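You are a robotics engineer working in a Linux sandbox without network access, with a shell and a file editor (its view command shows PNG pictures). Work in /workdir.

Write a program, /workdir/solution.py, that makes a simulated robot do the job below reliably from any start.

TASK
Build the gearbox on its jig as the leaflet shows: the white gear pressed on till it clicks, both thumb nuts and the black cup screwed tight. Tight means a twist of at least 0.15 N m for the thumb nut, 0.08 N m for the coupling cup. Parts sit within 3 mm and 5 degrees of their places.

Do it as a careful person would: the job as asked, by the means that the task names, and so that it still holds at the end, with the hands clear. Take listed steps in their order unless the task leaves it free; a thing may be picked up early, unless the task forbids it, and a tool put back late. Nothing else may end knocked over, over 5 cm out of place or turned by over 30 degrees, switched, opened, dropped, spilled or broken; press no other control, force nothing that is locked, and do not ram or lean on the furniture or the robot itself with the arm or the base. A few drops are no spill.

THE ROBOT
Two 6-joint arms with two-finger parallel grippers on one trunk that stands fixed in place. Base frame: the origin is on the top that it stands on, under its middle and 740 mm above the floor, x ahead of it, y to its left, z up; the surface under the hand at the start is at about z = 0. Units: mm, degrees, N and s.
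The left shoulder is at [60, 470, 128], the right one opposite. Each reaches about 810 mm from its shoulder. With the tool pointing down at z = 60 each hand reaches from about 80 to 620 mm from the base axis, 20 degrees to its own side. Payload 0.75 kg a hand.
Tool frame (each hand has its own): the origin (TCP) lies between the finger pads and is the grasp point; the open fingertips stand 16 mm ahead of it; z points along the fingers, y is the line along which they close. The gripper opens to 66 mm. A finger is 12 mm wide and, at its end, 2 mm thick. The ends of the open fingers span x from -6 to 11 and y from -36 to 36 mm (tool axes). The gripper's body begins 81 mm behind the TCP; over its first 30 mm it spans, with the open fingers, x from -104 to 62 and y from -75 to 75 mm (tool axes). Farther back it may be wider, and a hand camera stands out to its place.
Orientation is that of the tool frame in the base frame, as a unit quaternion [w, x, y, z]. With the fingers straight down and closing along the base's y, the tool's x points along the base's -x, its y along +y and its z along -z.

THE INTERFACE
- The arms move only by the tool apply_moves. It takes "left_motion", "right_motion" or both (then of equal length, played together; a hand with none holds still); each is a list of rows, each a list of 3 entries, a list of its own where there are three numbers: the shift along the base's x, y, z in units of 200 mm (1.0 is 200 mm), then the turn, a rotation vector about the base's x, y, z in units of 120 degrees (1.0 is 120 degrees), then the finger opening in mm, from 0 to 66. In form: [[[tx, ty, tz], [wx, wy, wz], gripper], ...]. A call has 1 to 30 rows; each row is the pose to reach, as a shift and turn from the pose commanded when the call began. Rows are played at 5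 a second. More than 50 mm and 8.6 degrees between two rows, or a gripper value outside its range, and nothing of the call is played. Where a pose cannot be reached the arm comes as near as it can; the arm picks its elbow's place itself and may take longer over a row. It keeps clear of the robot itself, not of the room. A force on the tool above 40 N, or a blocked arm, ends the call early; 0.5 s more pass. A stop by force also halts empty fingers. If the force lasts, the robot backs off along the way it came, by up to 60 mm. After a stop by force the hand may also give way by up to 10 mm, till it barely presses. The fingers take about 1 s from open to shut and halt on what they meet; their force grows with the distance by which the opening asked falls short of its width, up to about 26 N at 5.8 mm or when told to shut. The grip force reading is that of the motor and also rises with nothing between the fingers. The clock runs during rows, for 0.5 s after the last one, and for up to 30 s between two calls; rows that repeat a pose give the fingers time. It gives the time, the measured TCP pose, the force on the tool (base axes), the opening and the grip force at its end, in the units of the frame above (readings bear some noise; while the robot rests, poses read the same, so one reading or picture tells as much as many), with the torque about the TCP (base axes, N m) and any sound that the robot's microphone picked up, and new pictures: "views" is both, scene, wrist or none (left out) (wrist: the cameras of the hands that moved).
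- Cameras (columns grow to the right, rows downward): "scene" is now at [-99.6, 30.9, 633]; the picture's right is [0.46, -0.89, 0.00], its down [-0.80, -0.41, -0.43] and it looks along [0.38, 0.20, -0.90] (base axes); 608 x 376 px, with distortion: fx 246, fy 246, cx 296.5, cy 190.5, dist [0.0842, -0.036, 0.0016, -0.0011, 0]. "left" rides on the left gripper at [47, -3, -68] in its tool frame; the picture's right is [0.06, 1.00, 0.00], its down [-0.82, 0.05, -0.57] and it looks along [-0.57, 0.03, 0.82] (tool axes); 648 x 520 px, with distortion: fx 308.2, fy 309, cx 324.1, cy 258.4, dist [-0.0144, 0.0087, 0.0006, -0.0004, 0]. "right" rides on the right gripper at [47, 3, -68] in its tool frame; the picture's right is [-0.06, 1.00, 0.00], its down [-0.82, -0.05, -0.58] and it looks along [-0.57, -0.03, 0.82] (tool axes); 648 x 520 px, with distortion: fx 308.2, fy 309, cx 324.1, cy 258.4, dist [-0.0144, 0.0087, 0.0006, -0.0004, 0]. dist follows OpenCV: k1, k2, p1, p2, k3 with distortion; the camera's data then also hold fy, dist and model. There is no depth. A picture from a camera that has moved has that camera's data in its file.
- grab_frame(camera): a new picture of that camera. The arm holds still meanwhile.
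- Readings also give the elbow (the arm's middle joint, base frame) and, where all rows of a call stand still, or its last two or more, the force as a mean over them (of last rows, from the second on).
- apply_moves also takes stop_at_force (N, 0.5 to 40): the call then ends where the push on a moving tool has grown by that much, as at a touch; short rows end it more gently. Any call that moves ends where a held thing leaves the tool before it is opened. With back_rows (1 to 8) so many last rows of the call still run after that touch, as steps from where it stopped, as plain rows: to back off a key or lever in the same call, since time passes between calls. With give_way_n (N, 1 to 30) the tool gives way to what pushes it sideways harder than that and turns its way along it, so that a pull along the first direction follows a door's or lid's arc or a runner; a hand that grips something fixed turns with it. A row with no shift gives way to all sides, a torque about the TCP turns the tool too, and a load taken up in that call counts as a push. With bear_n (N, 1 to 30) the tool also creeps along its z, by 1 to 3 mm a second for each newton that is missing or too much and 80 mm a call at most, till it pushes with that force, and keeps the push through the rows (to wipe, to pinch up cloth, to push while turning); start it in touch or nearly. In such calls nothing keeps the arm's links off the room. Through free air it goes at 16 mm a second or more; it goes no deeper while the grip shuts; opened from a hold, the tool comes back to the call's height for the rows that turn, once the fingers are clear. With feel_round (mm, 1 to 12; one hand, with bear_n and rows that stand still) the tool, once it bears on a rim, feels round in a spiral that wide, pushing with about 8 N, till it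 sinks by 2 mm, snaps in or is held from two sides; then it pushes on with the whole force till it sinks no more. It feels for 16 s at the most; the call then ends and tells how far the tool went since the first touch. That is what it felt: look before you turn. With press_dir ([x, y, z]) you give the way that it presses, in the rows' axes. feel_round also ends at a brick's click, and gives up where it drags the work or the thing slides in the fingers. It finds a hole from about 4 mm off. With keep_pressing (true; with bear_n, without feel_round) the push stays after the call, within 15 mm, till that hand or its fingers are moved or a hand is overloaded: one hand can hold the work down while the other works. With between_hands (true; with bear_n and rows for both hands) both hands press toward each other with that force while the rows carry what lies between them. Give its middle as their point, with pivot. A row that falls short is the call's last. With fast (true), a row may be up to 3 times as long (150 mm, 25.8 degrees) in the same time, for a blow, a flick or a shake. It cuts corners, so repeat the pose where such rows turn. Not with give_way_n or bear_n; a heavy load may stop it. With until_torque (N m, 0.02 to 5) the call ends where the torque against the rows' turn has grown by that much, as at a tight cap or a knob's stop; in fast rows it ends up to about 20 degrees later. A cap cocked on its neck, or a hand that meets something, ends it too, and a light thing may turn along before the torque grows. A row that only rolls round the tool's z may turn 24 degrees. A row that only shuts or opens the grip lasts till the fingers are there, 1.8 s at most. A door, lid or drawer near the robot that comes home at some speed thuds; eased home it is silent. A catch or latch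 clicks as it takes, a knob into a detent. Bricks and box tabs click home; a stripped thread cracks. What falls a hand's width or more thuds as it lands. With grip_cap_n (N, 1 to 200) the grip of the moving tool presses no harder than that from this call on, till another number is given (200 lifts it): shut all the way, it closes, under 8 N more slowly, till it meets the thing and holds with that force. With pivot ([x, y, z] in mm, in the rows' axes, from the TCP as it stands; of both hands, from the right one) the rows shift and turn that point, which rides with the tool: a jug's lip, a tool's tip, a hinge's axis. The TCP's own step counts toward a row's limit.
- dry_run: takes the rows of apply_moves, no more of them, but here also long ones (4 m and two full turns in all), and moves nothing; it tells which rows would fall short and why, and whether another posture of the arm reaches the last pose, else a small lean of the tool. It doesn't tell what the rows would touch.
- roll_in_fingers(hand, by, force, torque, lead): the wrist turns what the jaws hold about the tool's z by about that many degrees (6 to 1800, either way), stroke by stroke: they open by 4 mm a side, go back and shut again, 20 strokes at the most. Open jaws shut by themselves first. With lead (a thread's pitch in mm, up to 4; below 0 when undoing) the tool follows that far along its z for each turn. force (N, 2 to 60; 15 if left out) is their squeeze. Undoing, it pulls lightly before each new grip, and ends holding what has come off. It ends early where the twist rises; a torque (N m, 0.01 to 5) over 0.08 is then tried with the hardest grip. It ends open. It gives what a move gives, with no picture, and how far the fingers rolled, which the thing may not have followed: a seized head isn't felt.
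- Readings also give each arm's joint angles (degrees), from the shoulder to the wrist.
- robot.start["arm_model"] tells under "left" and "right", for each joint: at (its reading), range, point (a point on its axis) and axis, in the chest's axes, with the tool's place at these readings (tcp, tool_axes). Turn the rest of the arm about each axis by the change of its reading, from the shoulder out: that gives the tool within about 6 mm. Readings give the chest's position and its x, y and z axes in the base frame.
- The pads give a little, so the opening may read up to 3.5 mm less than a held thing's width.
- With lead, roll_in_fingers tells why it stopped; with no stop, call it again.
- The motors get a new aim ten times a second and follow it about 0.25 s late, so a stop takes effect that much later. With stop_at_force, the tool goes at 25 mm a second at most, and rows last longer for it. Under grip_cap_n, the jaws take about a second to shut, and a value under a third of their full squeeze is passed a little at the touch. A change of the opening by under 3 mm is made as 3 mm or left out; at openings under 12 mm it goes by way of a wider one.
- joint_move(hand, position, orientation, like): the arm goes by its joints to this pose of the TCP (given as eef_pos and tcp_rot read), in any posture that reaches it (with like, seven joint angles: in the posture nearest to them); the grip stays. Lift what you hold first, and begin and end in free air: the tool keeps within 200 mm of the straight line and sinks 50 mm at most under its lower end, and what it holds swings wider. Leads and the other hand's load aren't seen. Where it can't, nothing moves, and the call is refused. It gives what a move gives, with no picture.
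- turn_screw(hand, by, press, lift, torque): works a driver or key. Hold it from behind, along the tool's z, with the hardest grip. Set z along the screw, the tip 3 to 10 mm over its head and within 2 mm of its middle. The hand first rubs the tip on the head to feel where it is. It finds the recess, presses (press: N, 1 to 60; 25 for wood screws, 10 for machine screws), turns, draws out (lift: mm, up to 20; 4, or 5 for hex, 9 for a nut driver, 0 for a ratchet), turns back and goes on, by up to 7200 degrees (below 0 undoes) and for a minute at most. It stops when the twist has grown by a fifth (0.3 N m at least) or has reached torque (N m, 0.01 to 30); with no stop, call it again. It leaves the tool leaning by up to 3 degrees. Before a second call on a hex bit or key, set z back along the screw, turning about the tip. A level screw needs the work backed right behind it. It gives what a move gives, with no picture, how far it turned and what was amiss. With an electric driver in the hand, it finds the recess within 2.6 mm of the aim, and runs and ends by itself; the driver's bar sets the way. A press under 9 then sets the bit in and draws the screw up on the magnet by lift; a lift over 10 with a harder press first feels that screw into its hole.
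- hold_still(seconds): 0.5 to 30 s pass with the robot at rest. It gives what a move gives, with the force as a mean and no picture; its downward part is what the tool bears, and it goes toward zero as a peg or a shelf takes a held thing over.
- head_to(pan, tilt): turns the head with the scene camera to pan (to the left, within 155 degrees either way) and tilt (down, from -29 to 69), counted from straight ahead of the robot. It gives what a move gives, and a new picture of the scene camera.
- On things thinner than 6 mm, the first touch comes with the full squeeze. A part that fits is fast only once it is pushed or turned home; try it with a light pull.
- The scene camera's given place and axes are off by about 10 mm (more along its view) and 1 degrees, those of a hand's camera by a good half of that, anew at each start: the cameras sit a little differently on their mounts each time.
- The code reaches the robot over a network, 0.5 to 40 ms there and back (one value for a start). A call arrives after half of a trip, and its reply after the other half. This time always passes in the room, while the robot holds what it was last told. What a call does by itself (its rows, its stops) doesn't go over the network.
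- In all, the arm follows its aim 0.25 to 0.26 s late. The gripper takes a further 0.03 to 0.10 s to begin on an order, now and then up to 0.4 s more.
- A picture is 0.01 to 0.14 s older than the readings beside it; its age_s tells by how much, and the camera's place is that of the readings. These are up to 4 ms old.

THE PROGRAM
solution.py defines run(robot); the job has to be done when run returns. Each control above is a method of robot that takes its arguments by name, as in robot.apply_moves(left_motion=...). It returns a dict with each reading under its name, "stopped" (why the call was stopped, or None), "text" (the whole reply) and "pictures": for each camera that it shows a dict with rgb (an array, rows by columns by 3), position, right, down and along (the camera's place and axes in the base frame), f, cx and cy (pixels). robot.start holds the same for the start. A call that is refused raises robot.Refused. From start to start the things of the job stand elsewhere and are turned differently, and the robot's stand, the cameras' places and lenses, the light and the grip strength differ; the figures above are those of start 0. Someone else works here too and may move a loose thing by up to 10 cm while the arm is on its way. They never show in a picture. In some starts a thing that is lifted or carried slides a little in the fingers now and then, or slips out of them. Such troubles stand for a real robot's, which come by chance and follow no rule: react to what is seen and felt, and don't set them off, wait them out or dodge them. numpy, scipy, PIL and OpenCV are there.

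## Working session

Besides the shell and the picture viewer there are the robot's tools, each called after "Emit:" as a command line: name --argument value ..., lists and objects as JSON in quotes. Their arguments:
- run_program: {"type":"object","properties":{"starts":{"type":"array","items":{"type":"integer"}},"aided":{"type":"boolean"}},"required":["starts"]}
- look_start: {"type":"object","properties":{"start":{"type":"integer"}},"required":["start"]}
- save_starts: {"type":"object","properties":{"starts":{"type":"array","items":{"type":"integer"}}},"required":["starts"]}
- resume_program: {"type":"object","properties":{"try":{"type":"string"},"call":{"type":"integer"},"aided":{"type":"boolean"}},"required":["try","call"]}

Start 0 reads:
time: 0.0
left_eef_pos: [296.5, 295.6, 315.8]
left_tcp_rot: [-0.004, 0.001, 1.0, 0.004]
left_wrist_force: [0.3, 0.1, 1.3]
left_moment: [0.03, 0.04, 0.02]
left_finger_gap: 66.0
left_finger_force: 0.1
left_joint angles: [36.5, -9.8, 0.0, 84.0, -0.1, 106.5, 36.3]
left_elbow: [66.0, 465.1, 434.2]
right_eef_pos: [395.6, -470.6, 203.5]
right_tcp_rot: [-0.007, -0.002, 1.0, -0.001]
right_wrist_force: [-0.1, -0.3, 0.6]
right_moment: [0.0, 0.06, 0.01]
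right_finger_gap: 66.0
right_finger_force: 0.1
right_joint angles: [0.0, -3.8, 0.0, 99.2, -0.1, 85.4, -0.2]
right_elbow: [99.9, -470.1, 430.9]
chest position: [-0.0, 0.1, 128.1]
chest axes: [[1.0, 0.0, 0.0], [0.0, 1.0, 0.0], [0.0, 0.0, 1.0]]
head pan, tilt: [27.1, 64.5]
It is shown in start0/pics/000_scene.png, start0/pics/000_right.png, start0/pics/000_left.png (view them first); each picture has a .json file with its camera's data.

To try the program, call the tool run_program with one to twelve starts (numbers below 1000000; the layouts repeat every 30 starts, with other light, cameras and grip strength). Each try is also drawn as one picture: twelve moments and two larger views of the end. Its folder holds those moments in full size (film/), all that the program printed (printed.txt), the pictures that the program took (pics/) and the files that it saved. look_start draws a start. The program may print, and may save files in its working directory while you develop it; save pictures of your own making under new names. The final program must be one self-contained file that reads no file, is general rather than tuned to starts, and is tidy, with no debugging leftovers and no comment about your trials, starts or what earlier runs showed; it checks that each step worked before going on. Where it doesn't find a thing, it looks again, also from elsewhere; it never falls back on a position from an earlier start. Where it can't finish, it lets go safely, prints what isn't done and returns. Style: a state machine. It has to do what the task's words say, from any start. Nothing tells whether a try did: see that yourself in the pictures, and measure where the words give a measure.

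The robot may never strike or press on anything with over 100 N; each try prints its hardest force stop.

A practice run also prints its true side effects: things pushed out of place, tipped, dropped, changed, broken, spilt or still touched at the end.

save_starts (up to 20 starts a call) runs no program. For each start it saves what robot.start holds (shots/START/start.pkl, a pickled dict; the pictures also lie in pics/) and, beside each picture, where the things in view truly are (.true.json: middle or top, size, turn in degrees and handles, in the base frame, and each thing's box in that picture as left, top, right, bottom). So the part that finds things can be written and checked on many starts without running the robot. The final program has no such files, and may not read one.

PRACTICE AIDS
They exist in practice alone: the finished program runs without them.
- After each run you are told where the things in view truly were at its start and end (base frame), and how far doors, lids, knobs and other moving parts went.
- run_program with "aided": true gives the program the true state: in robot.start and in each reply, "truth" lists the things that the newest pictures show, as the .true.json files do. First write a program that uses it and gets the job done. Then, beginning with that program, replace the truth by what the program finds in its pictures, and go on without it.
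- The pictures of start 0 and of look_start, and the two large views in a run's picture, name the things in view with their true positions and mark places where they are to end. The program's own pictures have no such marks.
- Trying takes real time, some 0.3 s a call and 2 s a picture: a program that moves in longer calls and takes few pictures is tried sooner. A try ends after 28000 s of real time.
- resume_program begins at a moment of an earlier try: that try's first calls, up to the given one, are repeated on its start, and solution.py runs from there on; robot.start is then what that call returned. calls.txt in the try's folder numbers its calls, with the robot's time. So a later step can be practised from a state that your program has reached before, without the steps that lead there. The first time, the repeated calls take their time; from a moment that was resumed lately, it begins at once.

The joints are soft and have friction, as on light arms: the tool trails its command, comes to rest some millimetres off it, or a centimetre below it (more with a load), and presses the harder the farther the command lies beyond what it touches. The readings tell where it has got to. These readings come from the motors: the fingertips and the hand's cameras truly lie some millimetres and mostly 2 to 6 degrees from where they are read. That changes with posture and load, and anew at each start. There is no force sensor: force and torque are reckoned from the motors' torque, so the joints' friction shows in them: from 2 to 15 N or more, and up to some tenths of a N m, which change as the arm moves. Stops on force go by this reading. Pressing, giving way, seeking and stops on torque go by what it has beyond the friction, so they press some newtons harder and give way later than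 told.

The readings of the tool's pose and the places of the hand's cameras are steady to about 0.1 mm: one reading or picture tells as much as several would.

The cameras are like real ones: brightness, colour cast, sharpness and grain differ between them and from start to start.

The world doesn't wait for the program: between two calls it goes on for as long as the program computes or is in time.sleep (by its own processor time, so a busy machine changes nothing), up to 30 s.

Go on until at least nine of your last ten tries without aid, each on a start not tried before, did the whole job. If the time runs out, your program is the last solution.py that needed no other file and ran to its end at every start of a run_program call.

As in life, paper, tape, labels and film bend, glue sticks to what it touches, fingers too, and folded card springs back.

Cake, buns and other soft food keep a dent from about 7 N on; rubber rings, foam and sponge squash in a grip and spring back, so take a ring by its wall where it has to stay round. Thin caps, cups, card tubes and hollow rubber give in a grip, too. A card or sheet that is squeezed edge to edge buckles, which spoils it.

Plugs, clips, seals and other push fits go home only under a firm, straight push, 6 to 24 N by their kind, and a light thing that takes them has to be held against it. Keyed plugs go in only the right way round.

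```bash
cd /workdir && ls -laR . | head -50 && cat start0/pics/*.json; nproc; free -g; python3 -c "import cv2, numpy, scipy; print(cv2.__version__, numpy.__version__, scipy.__version__)"; pip list 2>/dev/null
```

```text
.:
total 16
drwxr-xr-x  4 agent agent 4096 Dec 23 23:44 .
drwxr-xr-x 22 root  root  4096 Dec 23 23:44 ..
drwxr-xr-x  2 agent agent 4096 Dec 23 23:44 pics
drwxr-xr-x  3 agent agent 4096 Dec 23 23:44 start0

./pics:
total 8
drwxr-xr-x 2 agent agent 4096 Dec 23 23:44 .
drwxr-xr-x 4 agent agent 4096 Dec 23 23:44 ..

./start0:
total 12
drwxr-xr-x 3 agent agent 4096 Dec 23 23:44 .
drwxr-xr-x 4 agent agent 4096 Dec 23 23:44 ..
drwxr-xr-x 2 agent agent 4096 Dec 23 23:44 pics

./start0/pics:
total 1416
drwxr-xr-x 2 agent agent   4096 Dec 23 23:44 .
drwxr-xr-x 3 agent agent   4096 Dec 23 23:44 ..
-rw-r--r-- 1 agent agent    273 Jan  1  1970 000_left.json
-rw-r--r-- 1 agent agent 497861 Jan  1  1970 000_left.png
-rw-r--r-- 1 agent agent    277 Jan  1  1970 000_right.json
-rw-r--r-- 1 agent agent 526254 Jan  1  1970 000_right.png
-rw-r--r-- 1 agent agent    271 Jan  1  1970 000_scene.json
-rw-r--r-- 1 agent agent 401008 Jan  1  1970 000_scene.png
{"position": [249.9, 291.7, 384.4], "right": [-0.0593, 0.9982, 0.0089], "down": [0.8213, 0.0437, 0.5688], "along": [0.5674, 0.0411, -0.8224], "f": 308.2, "cx": 324.1, "cy": 258.4, "fy": 309.0, "dist": [-0.0144, 0.0087, 0.0006, -0.0004, 0], "model": "radial", "age_s": 0.04}{"position": [349.2, -467.5, 272.3], "right": [0.0564, 0.9984, -0.0029], "down": [0.8241, -0.0448, 0.5646], "along": [0.5636, -0.0343, -0.8253], "f": 308.2, "cx": 324.1, "cy": 258.4, "fy": 309.0, "dist": [-0.0144, 0.0087, 0.0006, -0.0004, 0], "model": "radial", "age_s": 0.028}{"position": [-99.6, 30.9, 633.0], "right": [0.4554, -0.8903, 0.0], "down": [-0.8034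, -0.411, -0.4308], "along": [0.3835, 0.1962, -0.9024], "f": 246.0, "cx": 296.5, "cy": 190.5, "fy": 246.0, "dist": [0.0842, -0.036, 0.0016, -0.0011, 0], "model": "radial", "age_s": 0.037}2
               total        used        free      shared  buff/cache   available
Mem:               3           0           3           0           0           3
Swap:              0           0           0
4.12.0 2.3.5 1.16.1
```

View /workdir/start0/pics/000_scene.png

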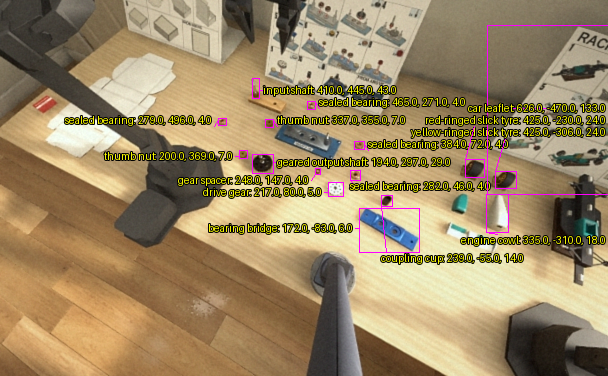

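View /workdir/start0/pics/000_right.png

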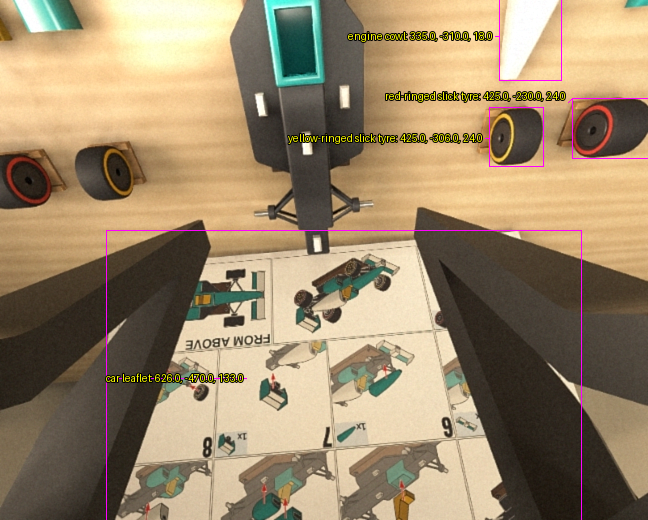

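View /workdir/start0/pics/000_left.png

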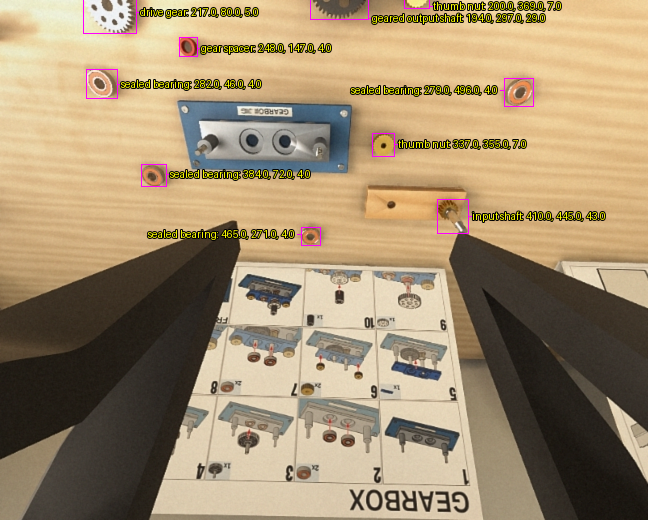

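Emit:
save_starts --starts '[0,1,2,3,4,5,6,7,8,9,10,11,12,13,14,15,16,17,18,19]'

```text
shots/0: start.pkl, pics/000_scene.true.json, pics/000_right.true.json, pics/000_left.true.json
shots/1: start.pkl, pics/000_scene.true.json, pics/000_right.true.json, pics/000_left.true.json
shots/2: start.pkl, pics/000_scene.true.json, pics/000_right.true.json, pics/000_left.true.json
shots/3: start.pkl, pics/000_scene.true.json, pics/000_right.true.json, pics/000_left.true.json
shots/4: start.pkl, pics/000_scene.true.json, pics/000_right.true.json, pics/000_left.true.json
shots/5: start.pkl, pics/000_scene.true.json, pics/000_right.true.json, pics/000_left.true.json
shots/6: start.pkl, pics/000_scene.true.json, pics/000_right.true.json, pics/000_left.true.json
shots/7: start.pkl, pics/000_scene.true.json, pics/000_right.true.json, pics/000_left.true.json
shots/8: start.pkl, pics/000_scene.true.json, pics/000_right.true.json, pics/000_left.true.json
shots/9: start.pkl, pics/000_scene.true.json, pics/000_right.true.json, pics/000_left.true.json
shots/10: start.pkl, pics/000_scene.true.json, pics/000_right.true.json, pics/000_left.true.json
shots/11: start.pkl, pics/000_scene.true.json, pics/000_right.true.json, pics/000_left.true.json
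shots/12: start.pkl, pics/000_scene.true.json, pics/000_right.true.json, pics/000_left.true.json
shots/13: start.pkl, pics/000_scene.true.json, pics/000_right.true.json, pics/000_left.true.json
shots/14: start.pkl, pics/000_scene.true.json, pics/000_right.true.json, pics/000_left.true.json
shots/15: start.pkl, pics/000_scene.true.json, pics/000_right.true.json, pics/000_left.true.json
shots/16: start.pkl, pics/000_scene.true.json, pics/000_right.true.json, pics/000_left.true.json
shots/17: start.pkl, pics/000_scene.true.json, pics/000_right.true.json, pics/000_left.true.json
shots/18: start.pkl, pics/000_scene.true.json, pics/000_right.true.json, pics/000_left.true.json
shots/19: start.pkl, pics/000_scene.true.json, pics/000_right.true.json, pics/000_left.true.json
```

Emit:
look_start --start 1

```text
time: 0.0
left_eef_pos: [347.3, 388.6, 302.3]
left_tcp_rot: [-0.007, 0.0, 1.0, 0.003]
left_wrist_force: [-0.2, -0.3, 0.1]
left_moment: [-0.02, 0.0, 0.01]
left_finger_gap: 65.9
left_finger_force: 0.0
left_joint angles: [15.9, -9.5, 0.0, 86.3, -0.1, 104.0, 15.7]
left_elbow: [69.1, 467.0, 433.9]
right_eef_pos: [395.6, -470.5, 203.3]
right_tcp_rot: [-0.007, 0.0, 1.0, -0.002]
right_wrist_force: [-0.2, -0.9, -0.6]
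right_moment: [0.04, 0.02, 0.01]
right_finger_gap: 65.9
right_finger_force: 0.1
right_joint angles: [0.0, -3.8, 0.0, 99.2, -0.2, 85.4, -0.1]
right_elbow: [99.8, -470.0, 431.0]
chest position: [-0.2, -0.0, 128.1]
chest axes: [[1.0, 0.0, 0.0], [0.0, 1.0, 0.0], [0.0, 0.0, 1.0]]
head pan, tilt: [5.1, 63.0]
pictures: runs/002_start1/pics/000_scene.png, runs/002_start1/pics/000_right.png, runs/002_start1/pics/000_left.png
```

Emit:
save_starts --starts '[20,21,22,23,24,25,26,27,28,29]'

```text
shots/20: start.pkl, pics/000_scene.true.json, pics/000_right.true.json, pics/000_left.true.json
shots/21: start.pkl, pics/000_scene.true.json, pics/000_right.true.json, pics/000_left.true.json
shots/22: start.pkl, pics/000_scene.true.json, pics/000_right.true.json, pics/000_left.true.json
shots/23: start.pkl, pics/000_scene.true.json, pics/000_right.true.json, pics/000_left.true.json
shots/24: start.pkl, pics/000_scene.true.json, pics/000_right.true.json, pics/000_left.true.json
shots/25: start.pkl, pics/000_scene.true.json, pics/000_right.true.json, pics/000_left.true.json
shots/26: start.pkl, pics/000_scene.true.json, pics/000_right.true.json, pics/000_left.true.json
shots/27: start.pkl, pics/000_scene.true.json, pics/000_right.true.json, pics/000_left.true.json
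shots/28: start.pkl, pics/000_scene.true.json, pics/000_right.true.json, pics/000_left.true.json
shots/29: start.pkl, pics/000_scene.true.json, pics/000_right.true.json, pics/000_left.true.json
```

```bash
cd /workdir && cat shots/0/pics/000_left.true.json; echo; cat shots/0/pics/000_scene.true.json; echo; python3 -c "
import pickle
d=pickle.load(open('shots/0/start.pkl','rb'))
for k,v in d.items():
    if k=='pictures':
        for c,p in v.items(): print(c,{a:(b if a!='rgb' else b.shape) for a,b in p.items()})
    else: print(k,':',v)
"
```

```text
{"time_s": 0.0, "things": [{"name": "sealed bearing", "centre": [465.0, 271.0, 4.0], "size": [26.0, 26.0, 8.0], "yaw": 163.0, "tilt": 0, "foot_top_z": [0.0, 8.0], "box": [301, 227, 320, 245]}, {"name": "sealed bearing", "centre": [279.0, 496.0, 4.0], "size": [26.0, 26.0, 8.0], "yaw": -120.0, "tilt": 0, "foot_top_z": [0.0, 8.0], "box": [504, 78, 533, 106]}, {"name": "sealed bearing", "centre": [282.0, 46.0, 4.0], "size": [26.0, 26.0, 8.0], "yaw": -81.0, "tilt": 0, "foot_top_z": [0.0, 8.0], "box": [86, 69, 117, 98]}, {"name": "sealed bearing", "centre": [384.0, 72.0, 4.0], "size": [26.0, 26.0, 8.0], "yaw": -101.0, "tilt": 0, "foot_top_z": [0.0, 8.0], "box": [141, 164, 166, 186]}, {"name": "input shaft", "centre": [410.0, 445.0, 43.0], "size": [19.0, 19.0, 76.0], "yaw": -90.0, "tilt": 0, "foot_top_z": [5.0, 81.0], "box": [437, 199, 468, 233]}, {"name": "geared output shaft", "centre": [194.0, 297.0, 29.0], "size": [54.0, 54.0, 57.0], "yaw": -163.0, "tilt": 0, "foot_top_z": [0.0, 57.0], "box": [310, -3, 368, 19]}, {"name": "bearing bridge", "centre": [172.0, -83.0, 6.0], "size": [144.0, 38.0, 12.0], "yaw": -98.0, "tilt": 0, "foot_top_z": [0.0, 12.0]}, {"name": "gear spacer", "centre": [248.0, 147.0, 4.0], "size": [16.0, 16.0,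 8.0], "yaw": 73.0, "tilt": 0, "foot_top_z": [0.0, 8.0], "box": [179, 37, 197, 56]}, {"name": "thumb nut", "centre": [200.0, 369.0, 7.0], "size": [23.0, 23.0, 13.0], "yaw": 26.0, "tilt": 0, "foot_top_z": [0.0, 13.0], "box": [404, -3, 429, 8]}, {"name": "thumb nut", "centre": [337.0, 355.0, 7.0], "size": [23.0, 23.0, 13.0], "yaw": 131.0, "tilt": 0, "foot_top_z": [0.0, 13.0], "box": [372, 133, 394, 156]}, {"name": "drive gear", "centre": [217.0, 80.0, 5.0], "size": [41.0, 41.0, 9.0], "yaw": -170.0, "tilt": 0, "foot_top_z": [0.0, 9.0], "box": [83, -4, 136, 33]}, {"name": "coupling cup", "centre": [239.0, -55.0, 14.0], "size": [19.0, 19.0, 28.0], "yaw": -79.0, "tilt": 0, "foot_top_z": [0.0, 28.0]}, {"name": "yellow-ringed slick tyre", "centre": [425.0, -306.0, 24.0], "size": [42.0, 42.0, 20.0], "yaw": -90.0, "tilt": 88, "foot_top_z": [3.0, 45.0]}, {"name": "car leaflet", "centre": [626.0, -470.0, 133.0], "size": [420.0, 193.0, 265.0], "yaw": -90.0, "tilt": 0, "foot_top_z": [0.0, 265.0]}, {"name": "engine cowl", "centre": [335.0, -310.0, 18.0], "size": [29.0, 101.0, 35.0], "yaw": -90.0, "tilt": 0, "foot_top_z": [0.0, 35.0]}, {"name": "red-ringed slick tyre", "centre": [425.0, -230.0, 24.0], "size": [42.0, 42.0, 26.0], "yaw": -90.0, "tilt": 90, "foot_top_z": [3.0, 45.0]}]}
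{"time_s": 0.0, "things": [{"name": "sealed bearing", "centre": [465.0, 271.0, 4.0], "size": [26.0, 26.0, 8.0], "yaw": 163.0, "tilt": 0, "foot_top_z": [0.0, 8.0], "box": [307, 101, 315, 109]}, {"name": "sealed bearing", "centre": [279.0, 496.0, 4.0], "size": [26.0, 26.0, 8.0], "yaw": -120.0, "tilt": 0, "foot_top_z": [0.0, 8.0], "box": [218, 118, 226, 125]}, {"name": "sealed bearing", "centre": [282.0, 46.0, 4.0], "size": [26.0, 26.0, 8.0], "yaw": -81.0, "tilt": 0, "foot_top_z": [0.0, 8.0], "box": [350, 170, 360, 180]}, {"name": "sealed bearing", "centre": [384.0, 72.0, 4.0], "size": [26.0, 26.0, 8.0], "yaw": -101.0, "tilt": 0, "foot_top_z": [0.0, 8.0], "box": [354, 141, 364, 149]}, {"name": "input shaft", "centre": [410.0, 445.0, 43.0], "size": [19.0, 19.0, 76.0], "yaw": -90.0, "tilt": 0, "foot_top_z": [5.0, 81.0], "box": [252, 78, 259, 98]}, {"name": "geared output shaft", "centre": [194.0, 297.0, 29.0], "size": [54.0, 54.0, 57.0], "yaw": -163.0, "tilt": 0, "foot_top_z": [0.0, 57.0], "box": [252, 154, 273, 173]}, {"name": "bearing bridge", "centre": [172.0, -83.0, 6.0], "size": [144.0, 38.0, 12.0], "yaw": -98.0, "tilt": 0, "foot_top_z": [0.0, 12.0], "box": [359, 208, 419, 252]}, {"name": "gear spacer", "centre": [248.0, 147.0, 4.0], "size": [16.0, 16.0, 8.0], "yaw": 73.0, "tilt": 0, "foot_top_z": [0.0, 8.0], "box": [315, 168, 320, 174]}, {"name": "thumb nut", "centre": [200.0, 369.0, 7.0], "size": [23.0, 23.0, 13.0], "yaw": 26.0, "tilt": 0, "foot_top_z": [0.0, 13.0], "box": [239, 150, 247, 158]}, {"name": "thumb nut", "centre": [337.0, 355.0, 7.0], "size": [23.0, 23.0, 13.0], "yaw": 131.0, "tilt": 0, "foot_top_z": [0.0, 13.0], "box": [265, 119, 273, 127]}, {"name": "drive gear", "centre": [217.0, 80.0, 5.0], "size": [41.0, 41.0, 9.0], "yaw": -170.0, "tilt": 0, "foot_top_z":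 [0.0, 9.0], "box": [328, 182, 343, 196]}, {"name": "coupling cup", "centre": [239.0, -55.0, 14.0], "size": [19.0, 19.0, 28.0], "yaw": -79.0, "tilt": 0, "foot_top_z": [0.0, 28.0], "box": [381, 195, 392, 206]}, {"name": "yellow-ringed slick tyre", "centre": [425.0, -306.0, 24.0], "size": [42.0, 42.0, 20.0], "yaw": -90.0, "tilt": 88, "foot_top_z": [3.0, 45.0], "box": [495, 171, 516, 188]}, {"name": "car leaflet", "centre": [626.0, -470.0, 133.0], "size": [420.0, 193.0, 265.0], "yaw": -90.0, "tilt": 0, "foot_top_z": [0.0, 265.0], "box": [487, 25, 619, 194]}, {"name": "engine cowl", "centre": [335.0, -310.0, 18.0], "size": [29.0, 101.0, 35.0], "yaw": -90.0, "tilt": 0, "foot_top_z": [0.0, 35.0], "box": [486, 194, 508, 232]}, {"name": "red-ringed slick tyre", "centre": [425.0, -230.0, 24.0], "size": [42.0, 42.0, 26.0], "yaw": -90.0, "tilt": 90, "foot_top_z": [3.0, 45.0], "box": [465, 159, 484, 177]}]}
stopped : None
text : time: 0.0
left_eef_pos: [296.5, 295.6, 315.8]
left_tcp_rot: [-0.004, 0.001, 1.0, 0.004]
left_wrist_force: [0.3, 0.1, 1.3]
left_moment: [0.03, 0.04, 0.02]
left_finger_gap: 66.0
left_finger_force: 0.1
left_joint angles: [36.5, -9.8, 0.0, 84.0, -0.1, 106.5, 36.3]
left_elbow: [66.0, 465.1, 434.2]
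right_eef_pos: [395.6, -470.6, 203.5]
right_tcp_rot: [-0.007, -0.002, 1.0, -0.001]
right_wrist_force: [-0.1, -0.3, 0.6]
right_moment: [0.0, 0.06, 0.01]
right_finger_gap: 66.0
right_finger_force: 0.1
right_joint angles: [0.0, -3.8, 0.0, 99.2, -0.1, 85.4, -0.2]
right_elbow: [99.9, -470.1, 430.9]
chest position: [-0.0, 0.1, 128.1]
chest axes: [[1.0, 0.0, 0.0], [0.0, 1.0, 0.0], [0.0, 0.0, 1.0]]
head pan, tilt: [27.1, 64.5]
time : 0.0
left_eef_pos : [296.5, 295.6, 315.8]
left_tcp_rot : [-0.004, 0.001, 1.0, 0.004]
left_wrist_force : [0.3, 0.1, 1.3]
left_moment : [0.03, 0.04, 0.02]
left_finger_gap : 66.0
left_finger_force : 0.1
left_joint angles : [36.5, -9.8, 0.0, 84.0, -0.1, 106.5, 36.3]
left_elbow : [66.0, 465.1, 434.2]
right_eef_pos : [395.6, -470.6, 203.5]
right_tcp_rot : [-0.007, -0.002, 1.0, -0.001]
right_wrist_force : [-0.1, -0.3, 0.6]
right_moment : [0.0, 0.06, 0.01]
right_finger_gap : 66.0
right_finger_force : 0.1
right_joint angles : [0.0, -3.8, 0.0, 99.2, -0.1, 85.4, -0.2]
right_elbow : [99.9, -470.1, 430.9]
chest position : [-0.0, 0.1, 128.1]
chest axes : [[1.0, 0.0, 0.0], [0.0, 1.0, 0.0], [0.0, 0.0, 1.0]]
head pan, tilt : [27.1, 64.5]
scene {'position': array([-99.6,  30.9, 633. ]), 'right': array([ 0.4554, -0.8903,  0.    ]), 'down': array([-0.8034, -0.411 , -0.4308]), 'along': array([ 0.3835,  0.1962, -0.9024]), 'f': 246.0, 'cx': 296.5, 'cy': 190.5, 'fy': 246.0, 'dist': array([ 0.0842, -0.036 ,  0.0016, -0.0011,  0.    ]), 'model': 'radial', 'age_s': 0.037, 'rgb': (376, 608, 3)}
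right {'position': array([ 349.2, -467.5,  272.3]), 'right': array([ 0.0564,  0.9984, -0.0029]), 'down': array([ 0.8241, -0.0448,  0.5646]), 'along': array([ 0.5636, -0.0343, -0.8253]), 'f': 308.2, 'cx': 324.1, 'cy': 258.4, 'fy': 309.0, 'dist': array([-0.0144,  0.0087,  0.0006, -0.0004,  0.    ]), 'model': 'radial', 'age_s': 0.028, 'rgb': (520, 648, 3)}
left {'position': array([249.9, 291.7, 384.4]), 'right': array([-0.0593,  0.9982,  0.0089]), 'down': array([0.8213, 0.0437, 0.5688]), 'along': array([ 0.5674,  0.0411, -0.8224]), 'f': 308.2, 'cx': 324.1, 'cy': 258.4, 'fy': 309.0, 'dist': array([-0.0144,  0.0087,  0.0006, -0.0004,  0.    ]), 'model': 'radial', 'age_s': 0.04, 'rgb': (520, 648, 3)}
arm_model : {'left': {'at': [36.46, -9.78, 0.0, 83.98, -0.07, 106.55, 36.32], 'range': [[-175.0, 175.0], [-104.0, 70.0], [0.0, 0.0], [2.0, 178.0], [-175.0, 175.0], [-105.0, 126.0], [-175.0, 175.0]], 'point': [[60.0, 470.0, -48.0], [60.0, 470.0, 0.0], [60.0, 470.0, 0.0], [66.2, 465.4, 305.8], [221.0, 351.0, 360.3], [298.4, 293.9, 387.5], [297.3, 294.8, 282.8]], 'axis': [[0.0, 0.0, -1.0], [0.5943, 0.8042, 0.0], [0.0, 0.0, 0.0], [0.5943, 0.8042, 0.0], [-0.7738, 0.5718, -0.2724], [0.594, 0.8044, 0.0012], [0.0097, -0.0087, 0.9999]], 'slides': [False, False, False, False, False, False, False], 'tcp': [296.5, 295.6, 187.8], 'tool_axes': [[-1.0, 0.0013, 0.0089], [0.0013, 1.0, 0.0087], [-0.0089, 0.0087, -0.9999]]}, 'right': {'at': [0.01, -3.77, 0.0, 99.18, -0.11, 85.42, -0.19], 'range': [[-175.0, 175.0], [-104.0, 70.0], [0.0, 0.0], [2.0, 178.0], [-175.0, 175.0], [-105.0, 126.0], [-175.0, 175.0]], 'point': [[60.0, -470.0, -48.0], [60.0, -470.0, 0.0], [60.0, -470.0, 0.0], [99.7, -470.0, 303.3], [298.8, -470.0, 284.4], [398.4, -470.0, 275.0], [396.8, -470.2, 170.3]], 'axis': [[0.0, 0.0, 1.0],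 [-0.0001, 1.0, 0.0], [0.0, 0.0, 0.0], [-0.0001, 1.0, 0.0], [0.9955, 0.0001, -0.0943], [-0.0003, 1.0, -0.002], [-0.0145, -0.002, -0.9999]], 'slides': [False, False, False, False, False, False, False], 'tcp': [395.5, -470.4, 75.3], 'tool_axes': [[-0.9999, -0.0028, 0.0137], [-0.0028, 1.0, -0.0019], [-0.0137, -0.002, -0.9999]]}}
```

View /workdir/runs/002_start1/pics/000_scene.png

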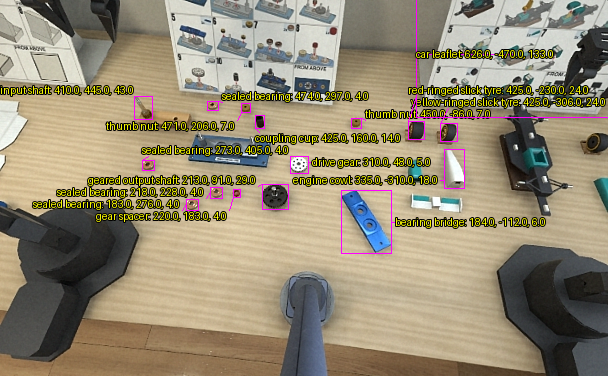

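View /workdir/runs/002_start1/pics/000_left.png

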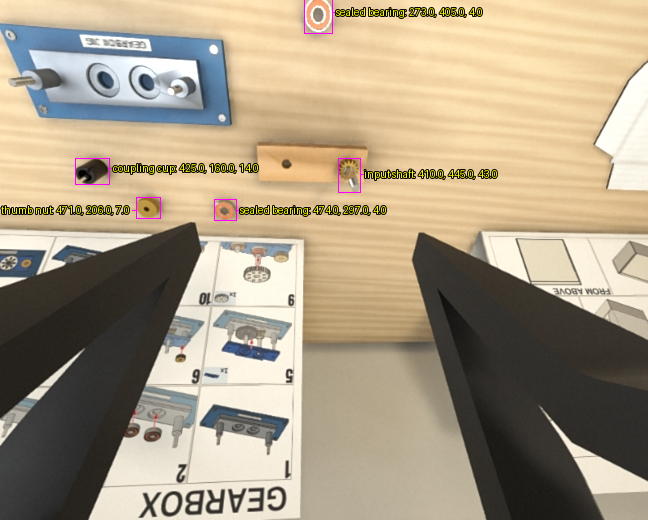

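```bash
cd /workdir && cat > /tmp/tab.py <<'E'
import json,pickle,numpy as np,collections
S=collections.defaultdict(list)
for s in range(30):
    d=pickle.load(open(f'shots/{s}/start.pkl','rb'))
    t=json.load(open(f'shots/{s}/pics/000_scene.true.json'))['things']
    print(s,d['left_eef_pos'],d['right_eef_pos'],d['head pan, tilt'],d['chest position'],d['pictures']['left']['f'],d['pictures']['left']['dist'][:2], d['pictures']['scene']['position'])
    o=[]
    for x in t:
        if 'tyre' in x['name'] or 'cowl' in x['name'] or 'leaflet' in x['name']:
            S[x['name']].append(x['centre']);continue
        S[x['name']].append(x['centre'])
        o.append(f"{x['name'].split()[-2][:3]}{x['name'].split()[-1][:3]}({x['centre'][0]:.0f},{x['centre'][1]:.0f}"+(f",y{x['yaw']:.0f}" if 'bridge' in x['name'] or 'input' in x['name'] else '')+(f",T{x['tilt']}" if x['tilt'] else '')+")")
    print('    ',' '.join(o))
for k,v in S.items():
    v=np.array(v);print(k,len(v),v.min(0),v.max(0))
E
python3 /tmp/tab.py
```

```text
0 [296.5, 295.6, 315.8] [395.6, -470.6, 203.5] [27.1, 64.5] [-0.0, 0.1, 128.1] 308.2 [-0.0144  0.0087] [-99.6  30.9 633. ]
     seabea(465,271) seabea(279,496) seabea(282,46) seabea(384,72) inpsha(410,445,y-90) outsha(194,297) beabri(172,-83,y-98) geaspa(248,147) thunut(200,369) thunut(337,355) drigea(217,80) coucup(239,-55)
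1 [347.3, 388.6, 302.3] [395.6, -470.5, 203.3] [5.1, 63.0] [-0.2, -0.0, 128.1] 308.2 [-0.0144  0.0087] [-90.2   6.2 634.7]
     seabea(218,228) seabea(474,297) seabea(273,405) seabea(183,276) inpsha(410,445,y-90) outsha(213,91) beabri(184,-112,y-149) geaspa(220,183) thunut(450,-86) thunut(471,206) drigea(310,48) coucup(425,160)
2 [284.0, 307.7, 321.2] [285.3, -44.5, 273.6] [18.5, 59.0] [-0.0, 0.2, 128.1] 308.2 [-0.0144  0.0087] [-88.4  23.9 639.7]
     seabea(342,295) seabea(244,134) seabea(416,200) seabea(140,335) inpsha(410,345,y-90) outsha(395,35,T33) beabri(288,-193,y-31) geaspa(418,107) thunut(208,73) thunut(488,8) drigea(347,-51) coucup(236,177) sidpod(321,-325) froaer(239,-365)
3 [326.6, 413.6, 260.4] [395.6, -470.2, 203.6] [7.1, 63.8] [0.0, -0.1, 128.1] 308.2 [-0.0144  0.0087] [-91.7   8.5 633.8]
     seabea(414,330) seabea(198,168) seabea(455,158) seabea(235,417) inpsha(410,495,y-90) outsha(325,428) beabri(361,37,y-179) geaspa(173,300) thunut(445,258) thunut(184,85) drigea(234,312) coucup(520,-46)
4 [277.5, 219.6, 304.2] [288.2, -19.9, 236.6] [13.9, 58.2] [-0.2, 0.2, 127.9] 308.2 [-0.0144  0.0087] [-85.6  18.5 640.8]
     seabea(241,106) seabea(260,342) seabea(487,361) seabea(428,199) inpsha(410,445,y-90) outsha(120,256) beabri(455,-80,y168) geaspa(471,154) thunut(459,252) thunut(396,11) drigea(372,80) coucup(295,-26) sidpod(321,-225) froaer(239,-265)
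5 [316.0, 484.0, 270.7] [395.6, -470.6, 203.5] [41.1, 54.2] [-0.1, -0.1, 128.1] 308.2 [-0.0144  0.0087] [-98.3  53.7 646.5]
     seabea(426,210) seabea(158,325) seabea(238,66) seabea(241,332) inpsha(410,445,y-90) outsha(454,324,T33) beabri(364,61,y165) geaspa(353,349) thunut(201,213) thunut(139,265) drigea(133,81) coucup(256,23)
6 [301.7, 353.5, 351.9] [395.8, -470.5, 203.3] [35.0, 60.5] [-0.1, 0.1, 128.0] 308.2 [-0.0144  0.0087] [-99.8  42.1 637.8]
     seabea(257,164) seabea(205,355) seabea(283,360) seabea(93,275) inpsha(410,445,y-90) outsha(464,360) beabri(421,46,y24) geaspa(291,1) thunut(452,207) thunut(431,-113) drigea(209,242) coucup(196,118)
7 [278.3, 312.7, 319.0] [395.2, -469.7, 203.4] [11.3, 49.8] [-0.0, 0.1, 128.2] 308.2 [-0.0144  0.0087] [-74.7  17.1 652.9]
     seabea(294,56) seabea(460,374) seabea(230,185) seabea(336,362) inpsha(410,445,y-90) outsha(119,358) beabri(396,-111,y126) geaspa(285,256) thunut(420,264) thunut(184,286) drigea(384,61) coucup(429,22)
8 [338.1, 445.9, 264.6] [395.7, -469.3, 203.6] [31.3, 47.3] [0.1, -0.3, 128.0] 308.2 [-0.0144  0.0087] [-83.4  46.6 656.7]
     seabea(461,497) seabea(295,376) seabea(395,81) seabea(382,527) inpsha(410,445,y-90) outsha(475,517) beabri(461,160,y85) geaspa(257,143) thunut(209,113) thunut(288,-105) drigea(291,15) coucup(174,214)
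9 [296.8, 191.2, 279.4] [287.6, -24.3, 236.8] [14.8, 60.2] [-0.1, 0.0, 127.9] 308.2 [-0.0144  0.0087] [-88.5  18.9 638.3]
     seabea(256,160) seabea(232,225) seabea(309,382) seabea(411,67) inpsha(410,395,y-90) outsha(449,239) beabri(184,-175,y-88) geaspa(181,204) thunut(326,-123) thunut(162,128) drigea(431,-89) coucup(297,-193) sidpod(321,-275) froaer(239,-315)
10 [345.2, 458.7, 265.6] [395.0, -468.9, 203.1] [16.8, 59.7] [0.1, -0.0, 127.9] 308.2 [-0.0144  0.0087] [-88.6  21.6 639. ]
     seabea(225,324) seabea(325,503) seabea(410,97) seabea(334,398) inpsha(410,445,y-90) outsha(393,205) beabri(309,-41,y65) geaspa(386,-32) thunut(183,221) thunut(412,17) drigea(219,152) coucup(304,350)
11 [265.2, 386.0, 318.1] [395.7, -468.9, 203.2] [32.5, 60.1] [0.1, -0.0, 127.9] 308.2 [-0.0144  0.0087] [-97.6  39.8 638.3]
     seabea(154,96) seabea(562,493) seabea(312,366) seabea(202,376) inpsha(410,445,y-90) outsha(414,81) beabri(220,256,y86) geaspa(283,66) thunut(385,-62) thunut(416,201) drigea(427,294) coucup(192,49)
12 [343.5, 347.3, 239.0] [395.4, -470.1, 203.3] [34.3, 57.5] [0.1, 0.0, 127.8] 308.2 [-0.0144  0.0087] [-95.9  43.8 641.9]
     seabea(445,234) seabea(352,516) seabea(429,122) seabea(158,182) inpsha(410,445,y-90) outsha(303,389) beabri(392,17,y147) geaspa(495,284) thunut(132,47) thunut(223,49) drigea(238,-103) coucup(289,42)
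13 [315.0, 160.3, 287.7] [344.9, -73.5, 236.5] [2.5, 60.5] [0.1, -0.0, 128.1] 308.2 [-0.0144  0.0087] [-86.6   3.3 637.7]
     seabea(270,51) seabea(221,204) seabea(417,-40) seabea(421,161) inpsha(410,345,y-90) outsha(170,349) beabri(402,-213,y17) geaspa(342,-92) thunut(120,125) thunut(143,35) drigea(147,-54) coucup(111,-155) sidpod(321,-325) froaer(239,-365)
14 [341.1, 344.5, 318.1] [395.4, -469.2, 203.3] [13.4, 50.9] [0.0, 0.0, 128.0] 308.2 [-0.0144  0.0087] [-76.2  19.9 650.6]
     seabea(461,210) seabea(474,285) seabea(327,578) seabea(448,361) inpsha(410,495,y-90) outsha(244,468) beabri(326,121,y11) geaspa(176,215) thunut(299,-74) thunut(364,2) drigea(327,424) coucup(314,49)
15 [300.3, 469.4, 311.3] [395.8, -469.7, 203.4] [18.5, 52.5] [0.0, -0.1, 127.9] 308.2 [-0.0144  0.0087] [-76.5  28.  643.1]
     seabea(341,486) seabea(227,137) seabea(473,307) seabea(265,237) inpsha(410,445,y-90) outsha(352,366,T33) beabri(355,-74,y-126) thunut(127,154) thunut(179,289) drigea(220,39) coucup(366,70) sidpod(321,-225)
16 [320.5, 384.7, 275.6] [395.7, -469.5, 203.5] [25.8, 52.2] [-0.1, -0.0, 128.0] 308.2 [-0.0144  0.0087] [-84.2  36.6 649.3]
     seabea(480,441) seabea(48,302) seabea(422,313) seabea(178,197) inpsha(410,445,y-90) outsha(257,277) beabri(432,-107,y87) geaspa(163,-17) thunut(431,42) thunut(235,178) drigea(220,43) coucup(499,-88)
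17 [330.6, 444.1, 345.0] [395.6, -469.9, 203.3] [19.4, 52.5] [-0.3, -0.0, 128.0] 308.2 [-0.0144  0.0087] [-80.9  27.8 648.9]
     seabea(232,206) seabea(153,307) seabea(224,509) seabea(152,254) inpsha(410,445,y-90) outsha(441,121) beabri(354,-34,y125) geaspa(153,179) thunut(207,272) thunut(431,299) drigea(219,41) coucup(364,68)
18 [264.4, 403.8, 288.6] [395.3, -470.6, 203.3] [29.0, 54.3] [-0.1, 0.2, 127.9] 308.2 [-0.0144  0.0087] [-88.7  39.6 646.3]
     seabea(446,309) seabea(255,342) seabea(181,369) seabea(206,468) inpsha(410,445,y-90) outsha(453,62) beabri(211,158,y134) geaspa(361,-86) thunut(418,-46) thunut(146,-17) drigea(250,-48) coucup(308,29)
19 [319.5, 480.9, 272.2] [395.3, -470.5, 203.2] [12.4, 55.4] [-0.1, 0.0, 128.1] 308.2 [-0.0144  0.0087] [-81.6  17.2 644.6]
     seabea(360,485) seabea(206,199) seabea(437,208) seabea(236,466) inpsha(410,445,y-90) outsha(285,210) beabri(338,-53,y136) geaspa(490,107) thunut(275,407) thunut(432,61) drigea(81,121) coucup(224,-66)
20 [326.5, 261.3, 294.3] [350.9, -41.4, 236.1] [23.1, 59.8] [-0.0, -0.1, 128.1] 308.2 [-0.0144  0.0087] [-91.5  29.1 638.7]
     seabea(447,202) seabea(256,151) seabea(281,522) seabea(440,275) inpsha(410,395,y-90) outsha(441,480) beabri(115,84,y-120) geaspa(398,103) thunut(213,96) thunut(283,-190) drigea(219,313) coucup(235,51) sidpod(321,-275) froaer(239,-315)
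21 [421.1, 372.4, 238.7] [348.1, -59.5, 236.4] [10.9, 63.2] [0.1, -0.2, 128.0] 308.2 [-0.0144  0.0087] [-91.5  13.1 634.5]
     seabea(173,102) seabea(301,311) seabea(281,372) seabea(291,32) inpsha(410,395,y-90) outsha(72,333) beabri(445,3,y56) geaspa(250,-156) thunut(433,183) thunut(211,187) drigea(271,-48) coucup(233,293) sidpod(321,-275) froaer(239,-315)
22 [375.2, 290.6, 238.6] [286.9, -32.0, 237.0] [20.1, 61.7] [0.0, -0.2, 128.0] 308.2 [-0.0144  0.0087] [-92.5  24.6 636.2]
     seabea(199,162) seabea(449,286) seabea(290,366) seabea(430,169) inpsha(410,445,y-90) outsha(427,79) beabri(452,-43,y-13) geaspa(92,191) thunut(168,264) thunut(91,-43) drigea(321,-29) coucup(347,80) sidpod(321,-225) froaer(239,-265)
23 [332.7, 300.2, 238.9] [395.5, -469.1, 203.5] [25.2, 60.0] [0.1, 0.0, 127.8] 308.2 [-0.0144  0.0087] [-92.8  31.6 638.5]
     seabea(446,98) seabea(306,471) seabea(318,424) seabea(412,181) inpsha(410,495,y-90) outsha(327,583) beabri(185,107,y-126) geaspa(449,246) thunut(407,253) thunut(407,33) drigea(217,274) coucup(378,133)
24 [354.3, 419.8, 330.6] [395.6, -471.1, 203.2] [13.1, 64.5] [0.0, 0.1, 128.0] 308.2 [-0.0144  0.0087] [-93.9  15.4 632.9]
     seabea(239,351) seabea(218,272) seabea(337,433) seabea(117,139) inpsha(360,345,y-90) outsha(167,70) beabri(374,-183,y82) geaspa(297,-79) thunut(380,136) thunut(203,197) drigea(175,-205) coucup(243,-119)
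25 [274.3, 316.5, 318.5] [395.5, -471.0, 203.7] [32.6, 60.0] [0.1, -0.2, 128.0] 308.2 [-0.0144  0.0087] [-97.4  39.9 638.5]
     seabea(249,438) seabea(357,552) seabea(227,237) seabea(477,324) inpsha(410,445,y-90) outsha(196,152) beabri(465,-83,y-100) geaspa(419,267) thunut(262,-80) thunut(397,-70) drigea(190,-41) coucup(407,-9)
26 [270.6, 319.4, 322.9] [395.6, -471.0, 203.3] [13.2, 61.3] [-0.1, -0.1, 128.0] 308.2 [-0.0144  0.0087] [-89.5  16.5 636.8]
     seabea(372,436) seabea(248,271) seabea(345,-47) seabea(445,146) inpsha(410,345,y-90) outsha(150,310) beabri(143,58,y-129) geaspa(440,77) thunut(491,-192) thunut(446,31) drigea(222,192) coucup(236,14) sidpod(321,-325)
27 [340.0, 427.0, 331.6] [395.4, -469.9, 203.6] [28.3, 55.4] [-0.1, 0.2, 128.1] 308.2 [-0.0144  0.0087] [-89.4  38.1 644.7]
     seabea(468,204) seabea(571,503) seabea(182,309) seabea(297,469) inpsha(410,445,y-90) outsha(198,227) beabri(434,-57,y-84) geaspa(318,-72) thunut(203,-4) thunut(407,136) drigea(336,-12) coucup(336,48)
28 [290.2, 348.7, 321.3] [395.4, -469.2, 203.3] [24.0, 61.1] [0.2, -0.0, 128.2] 308.2 [-0.0144  0.0087] [-93.6  29.6 637.1]
     seabea(282,471) seabea(223,405) seabea(322,534) seabea(365,78) inpsha(410,445,y-90) outsha(347,368,T33) beabri(170,66,y23) geaspa(238,242) thunut(434,209) thunut(230,-36) drigea(258,181) coucup(297,58)
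29 [297.7, 190.9, 273.1] [346.5, -66.8, 236.8] [8.3, 57.9] [-0.1, -0.2, 127.9] 308.2 [-0.0144  0.0087] [-83.8  11.1 641.2]
     seabea(244,-17) seabea(226,383) seabea(348,310) seabea(170,140) inpsha(410,395,y-90) outsha(447,262) beabri(395,-148,y-103) geaspa(251,-81) thunut(262,277) thunut(469,202) drigea(254,112) coucup(462,-112) sidpod(321,-275) froaer(239,-315)
sealed bearing 120 [ 48. -47.   4.] [571. 578.   4.]
input shaft 30 [360. 345.  43.] [410. 495.  43.]
geared output shaft 30 [72. 35. 26.] [475. 583.  29.]
bearing bridge 30 [ 115. -213.    6.] [465. 256.   6.]
gear spacer 29 [  92. -156.    4.] [495. 349.   4.]
thumb nut 60 [  91. -192.    7.] [491. 407.   7.]
drive gear 30 [  81. -205.    5.] [431. 424.   5.]
coupling cup 30 [ 111. -193.   14.] [520. 350.  14.]
yellow-ringed slick tyre 23 [ 375. -406.   24.] [ 425. -256.   24.]
car leaflet 21 [ 576. -570.  133.] [ 626. -420.  133.]
engine cowl 23 [ 285. -410.   18.] [ 335. -260.   18.]
red-ringed slick tyre 28 [ 375. -330.   24.] [ 425. -180.   24.]
left side pod 10 [ 321. -325.   12.] [ 321. -225.   12.]
gearbox leaflet 8 [589. 120. 133.] [620. 301. 133.]
front aerofoil 8 [ 239. -365.    8.] [ 239. -265.    8.]
```

```bash
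cd /workdir && mkdir -p v && python3 -c "
import pickle,cv2,numpy as np
ims=[]
for s in range(2,14):
    d=pickle.load(open(f'shots/{s}/start.pkl','rb'))
    ims.append(d['pictures']['scene']['rgb'][:,:,::-1])
g=np.vstack([np.hstack(ims[i*3:i*3+3]) for i in range(4)])
cv2.imwrite('v/a.png',g)
"
```

```text
(no output)
```

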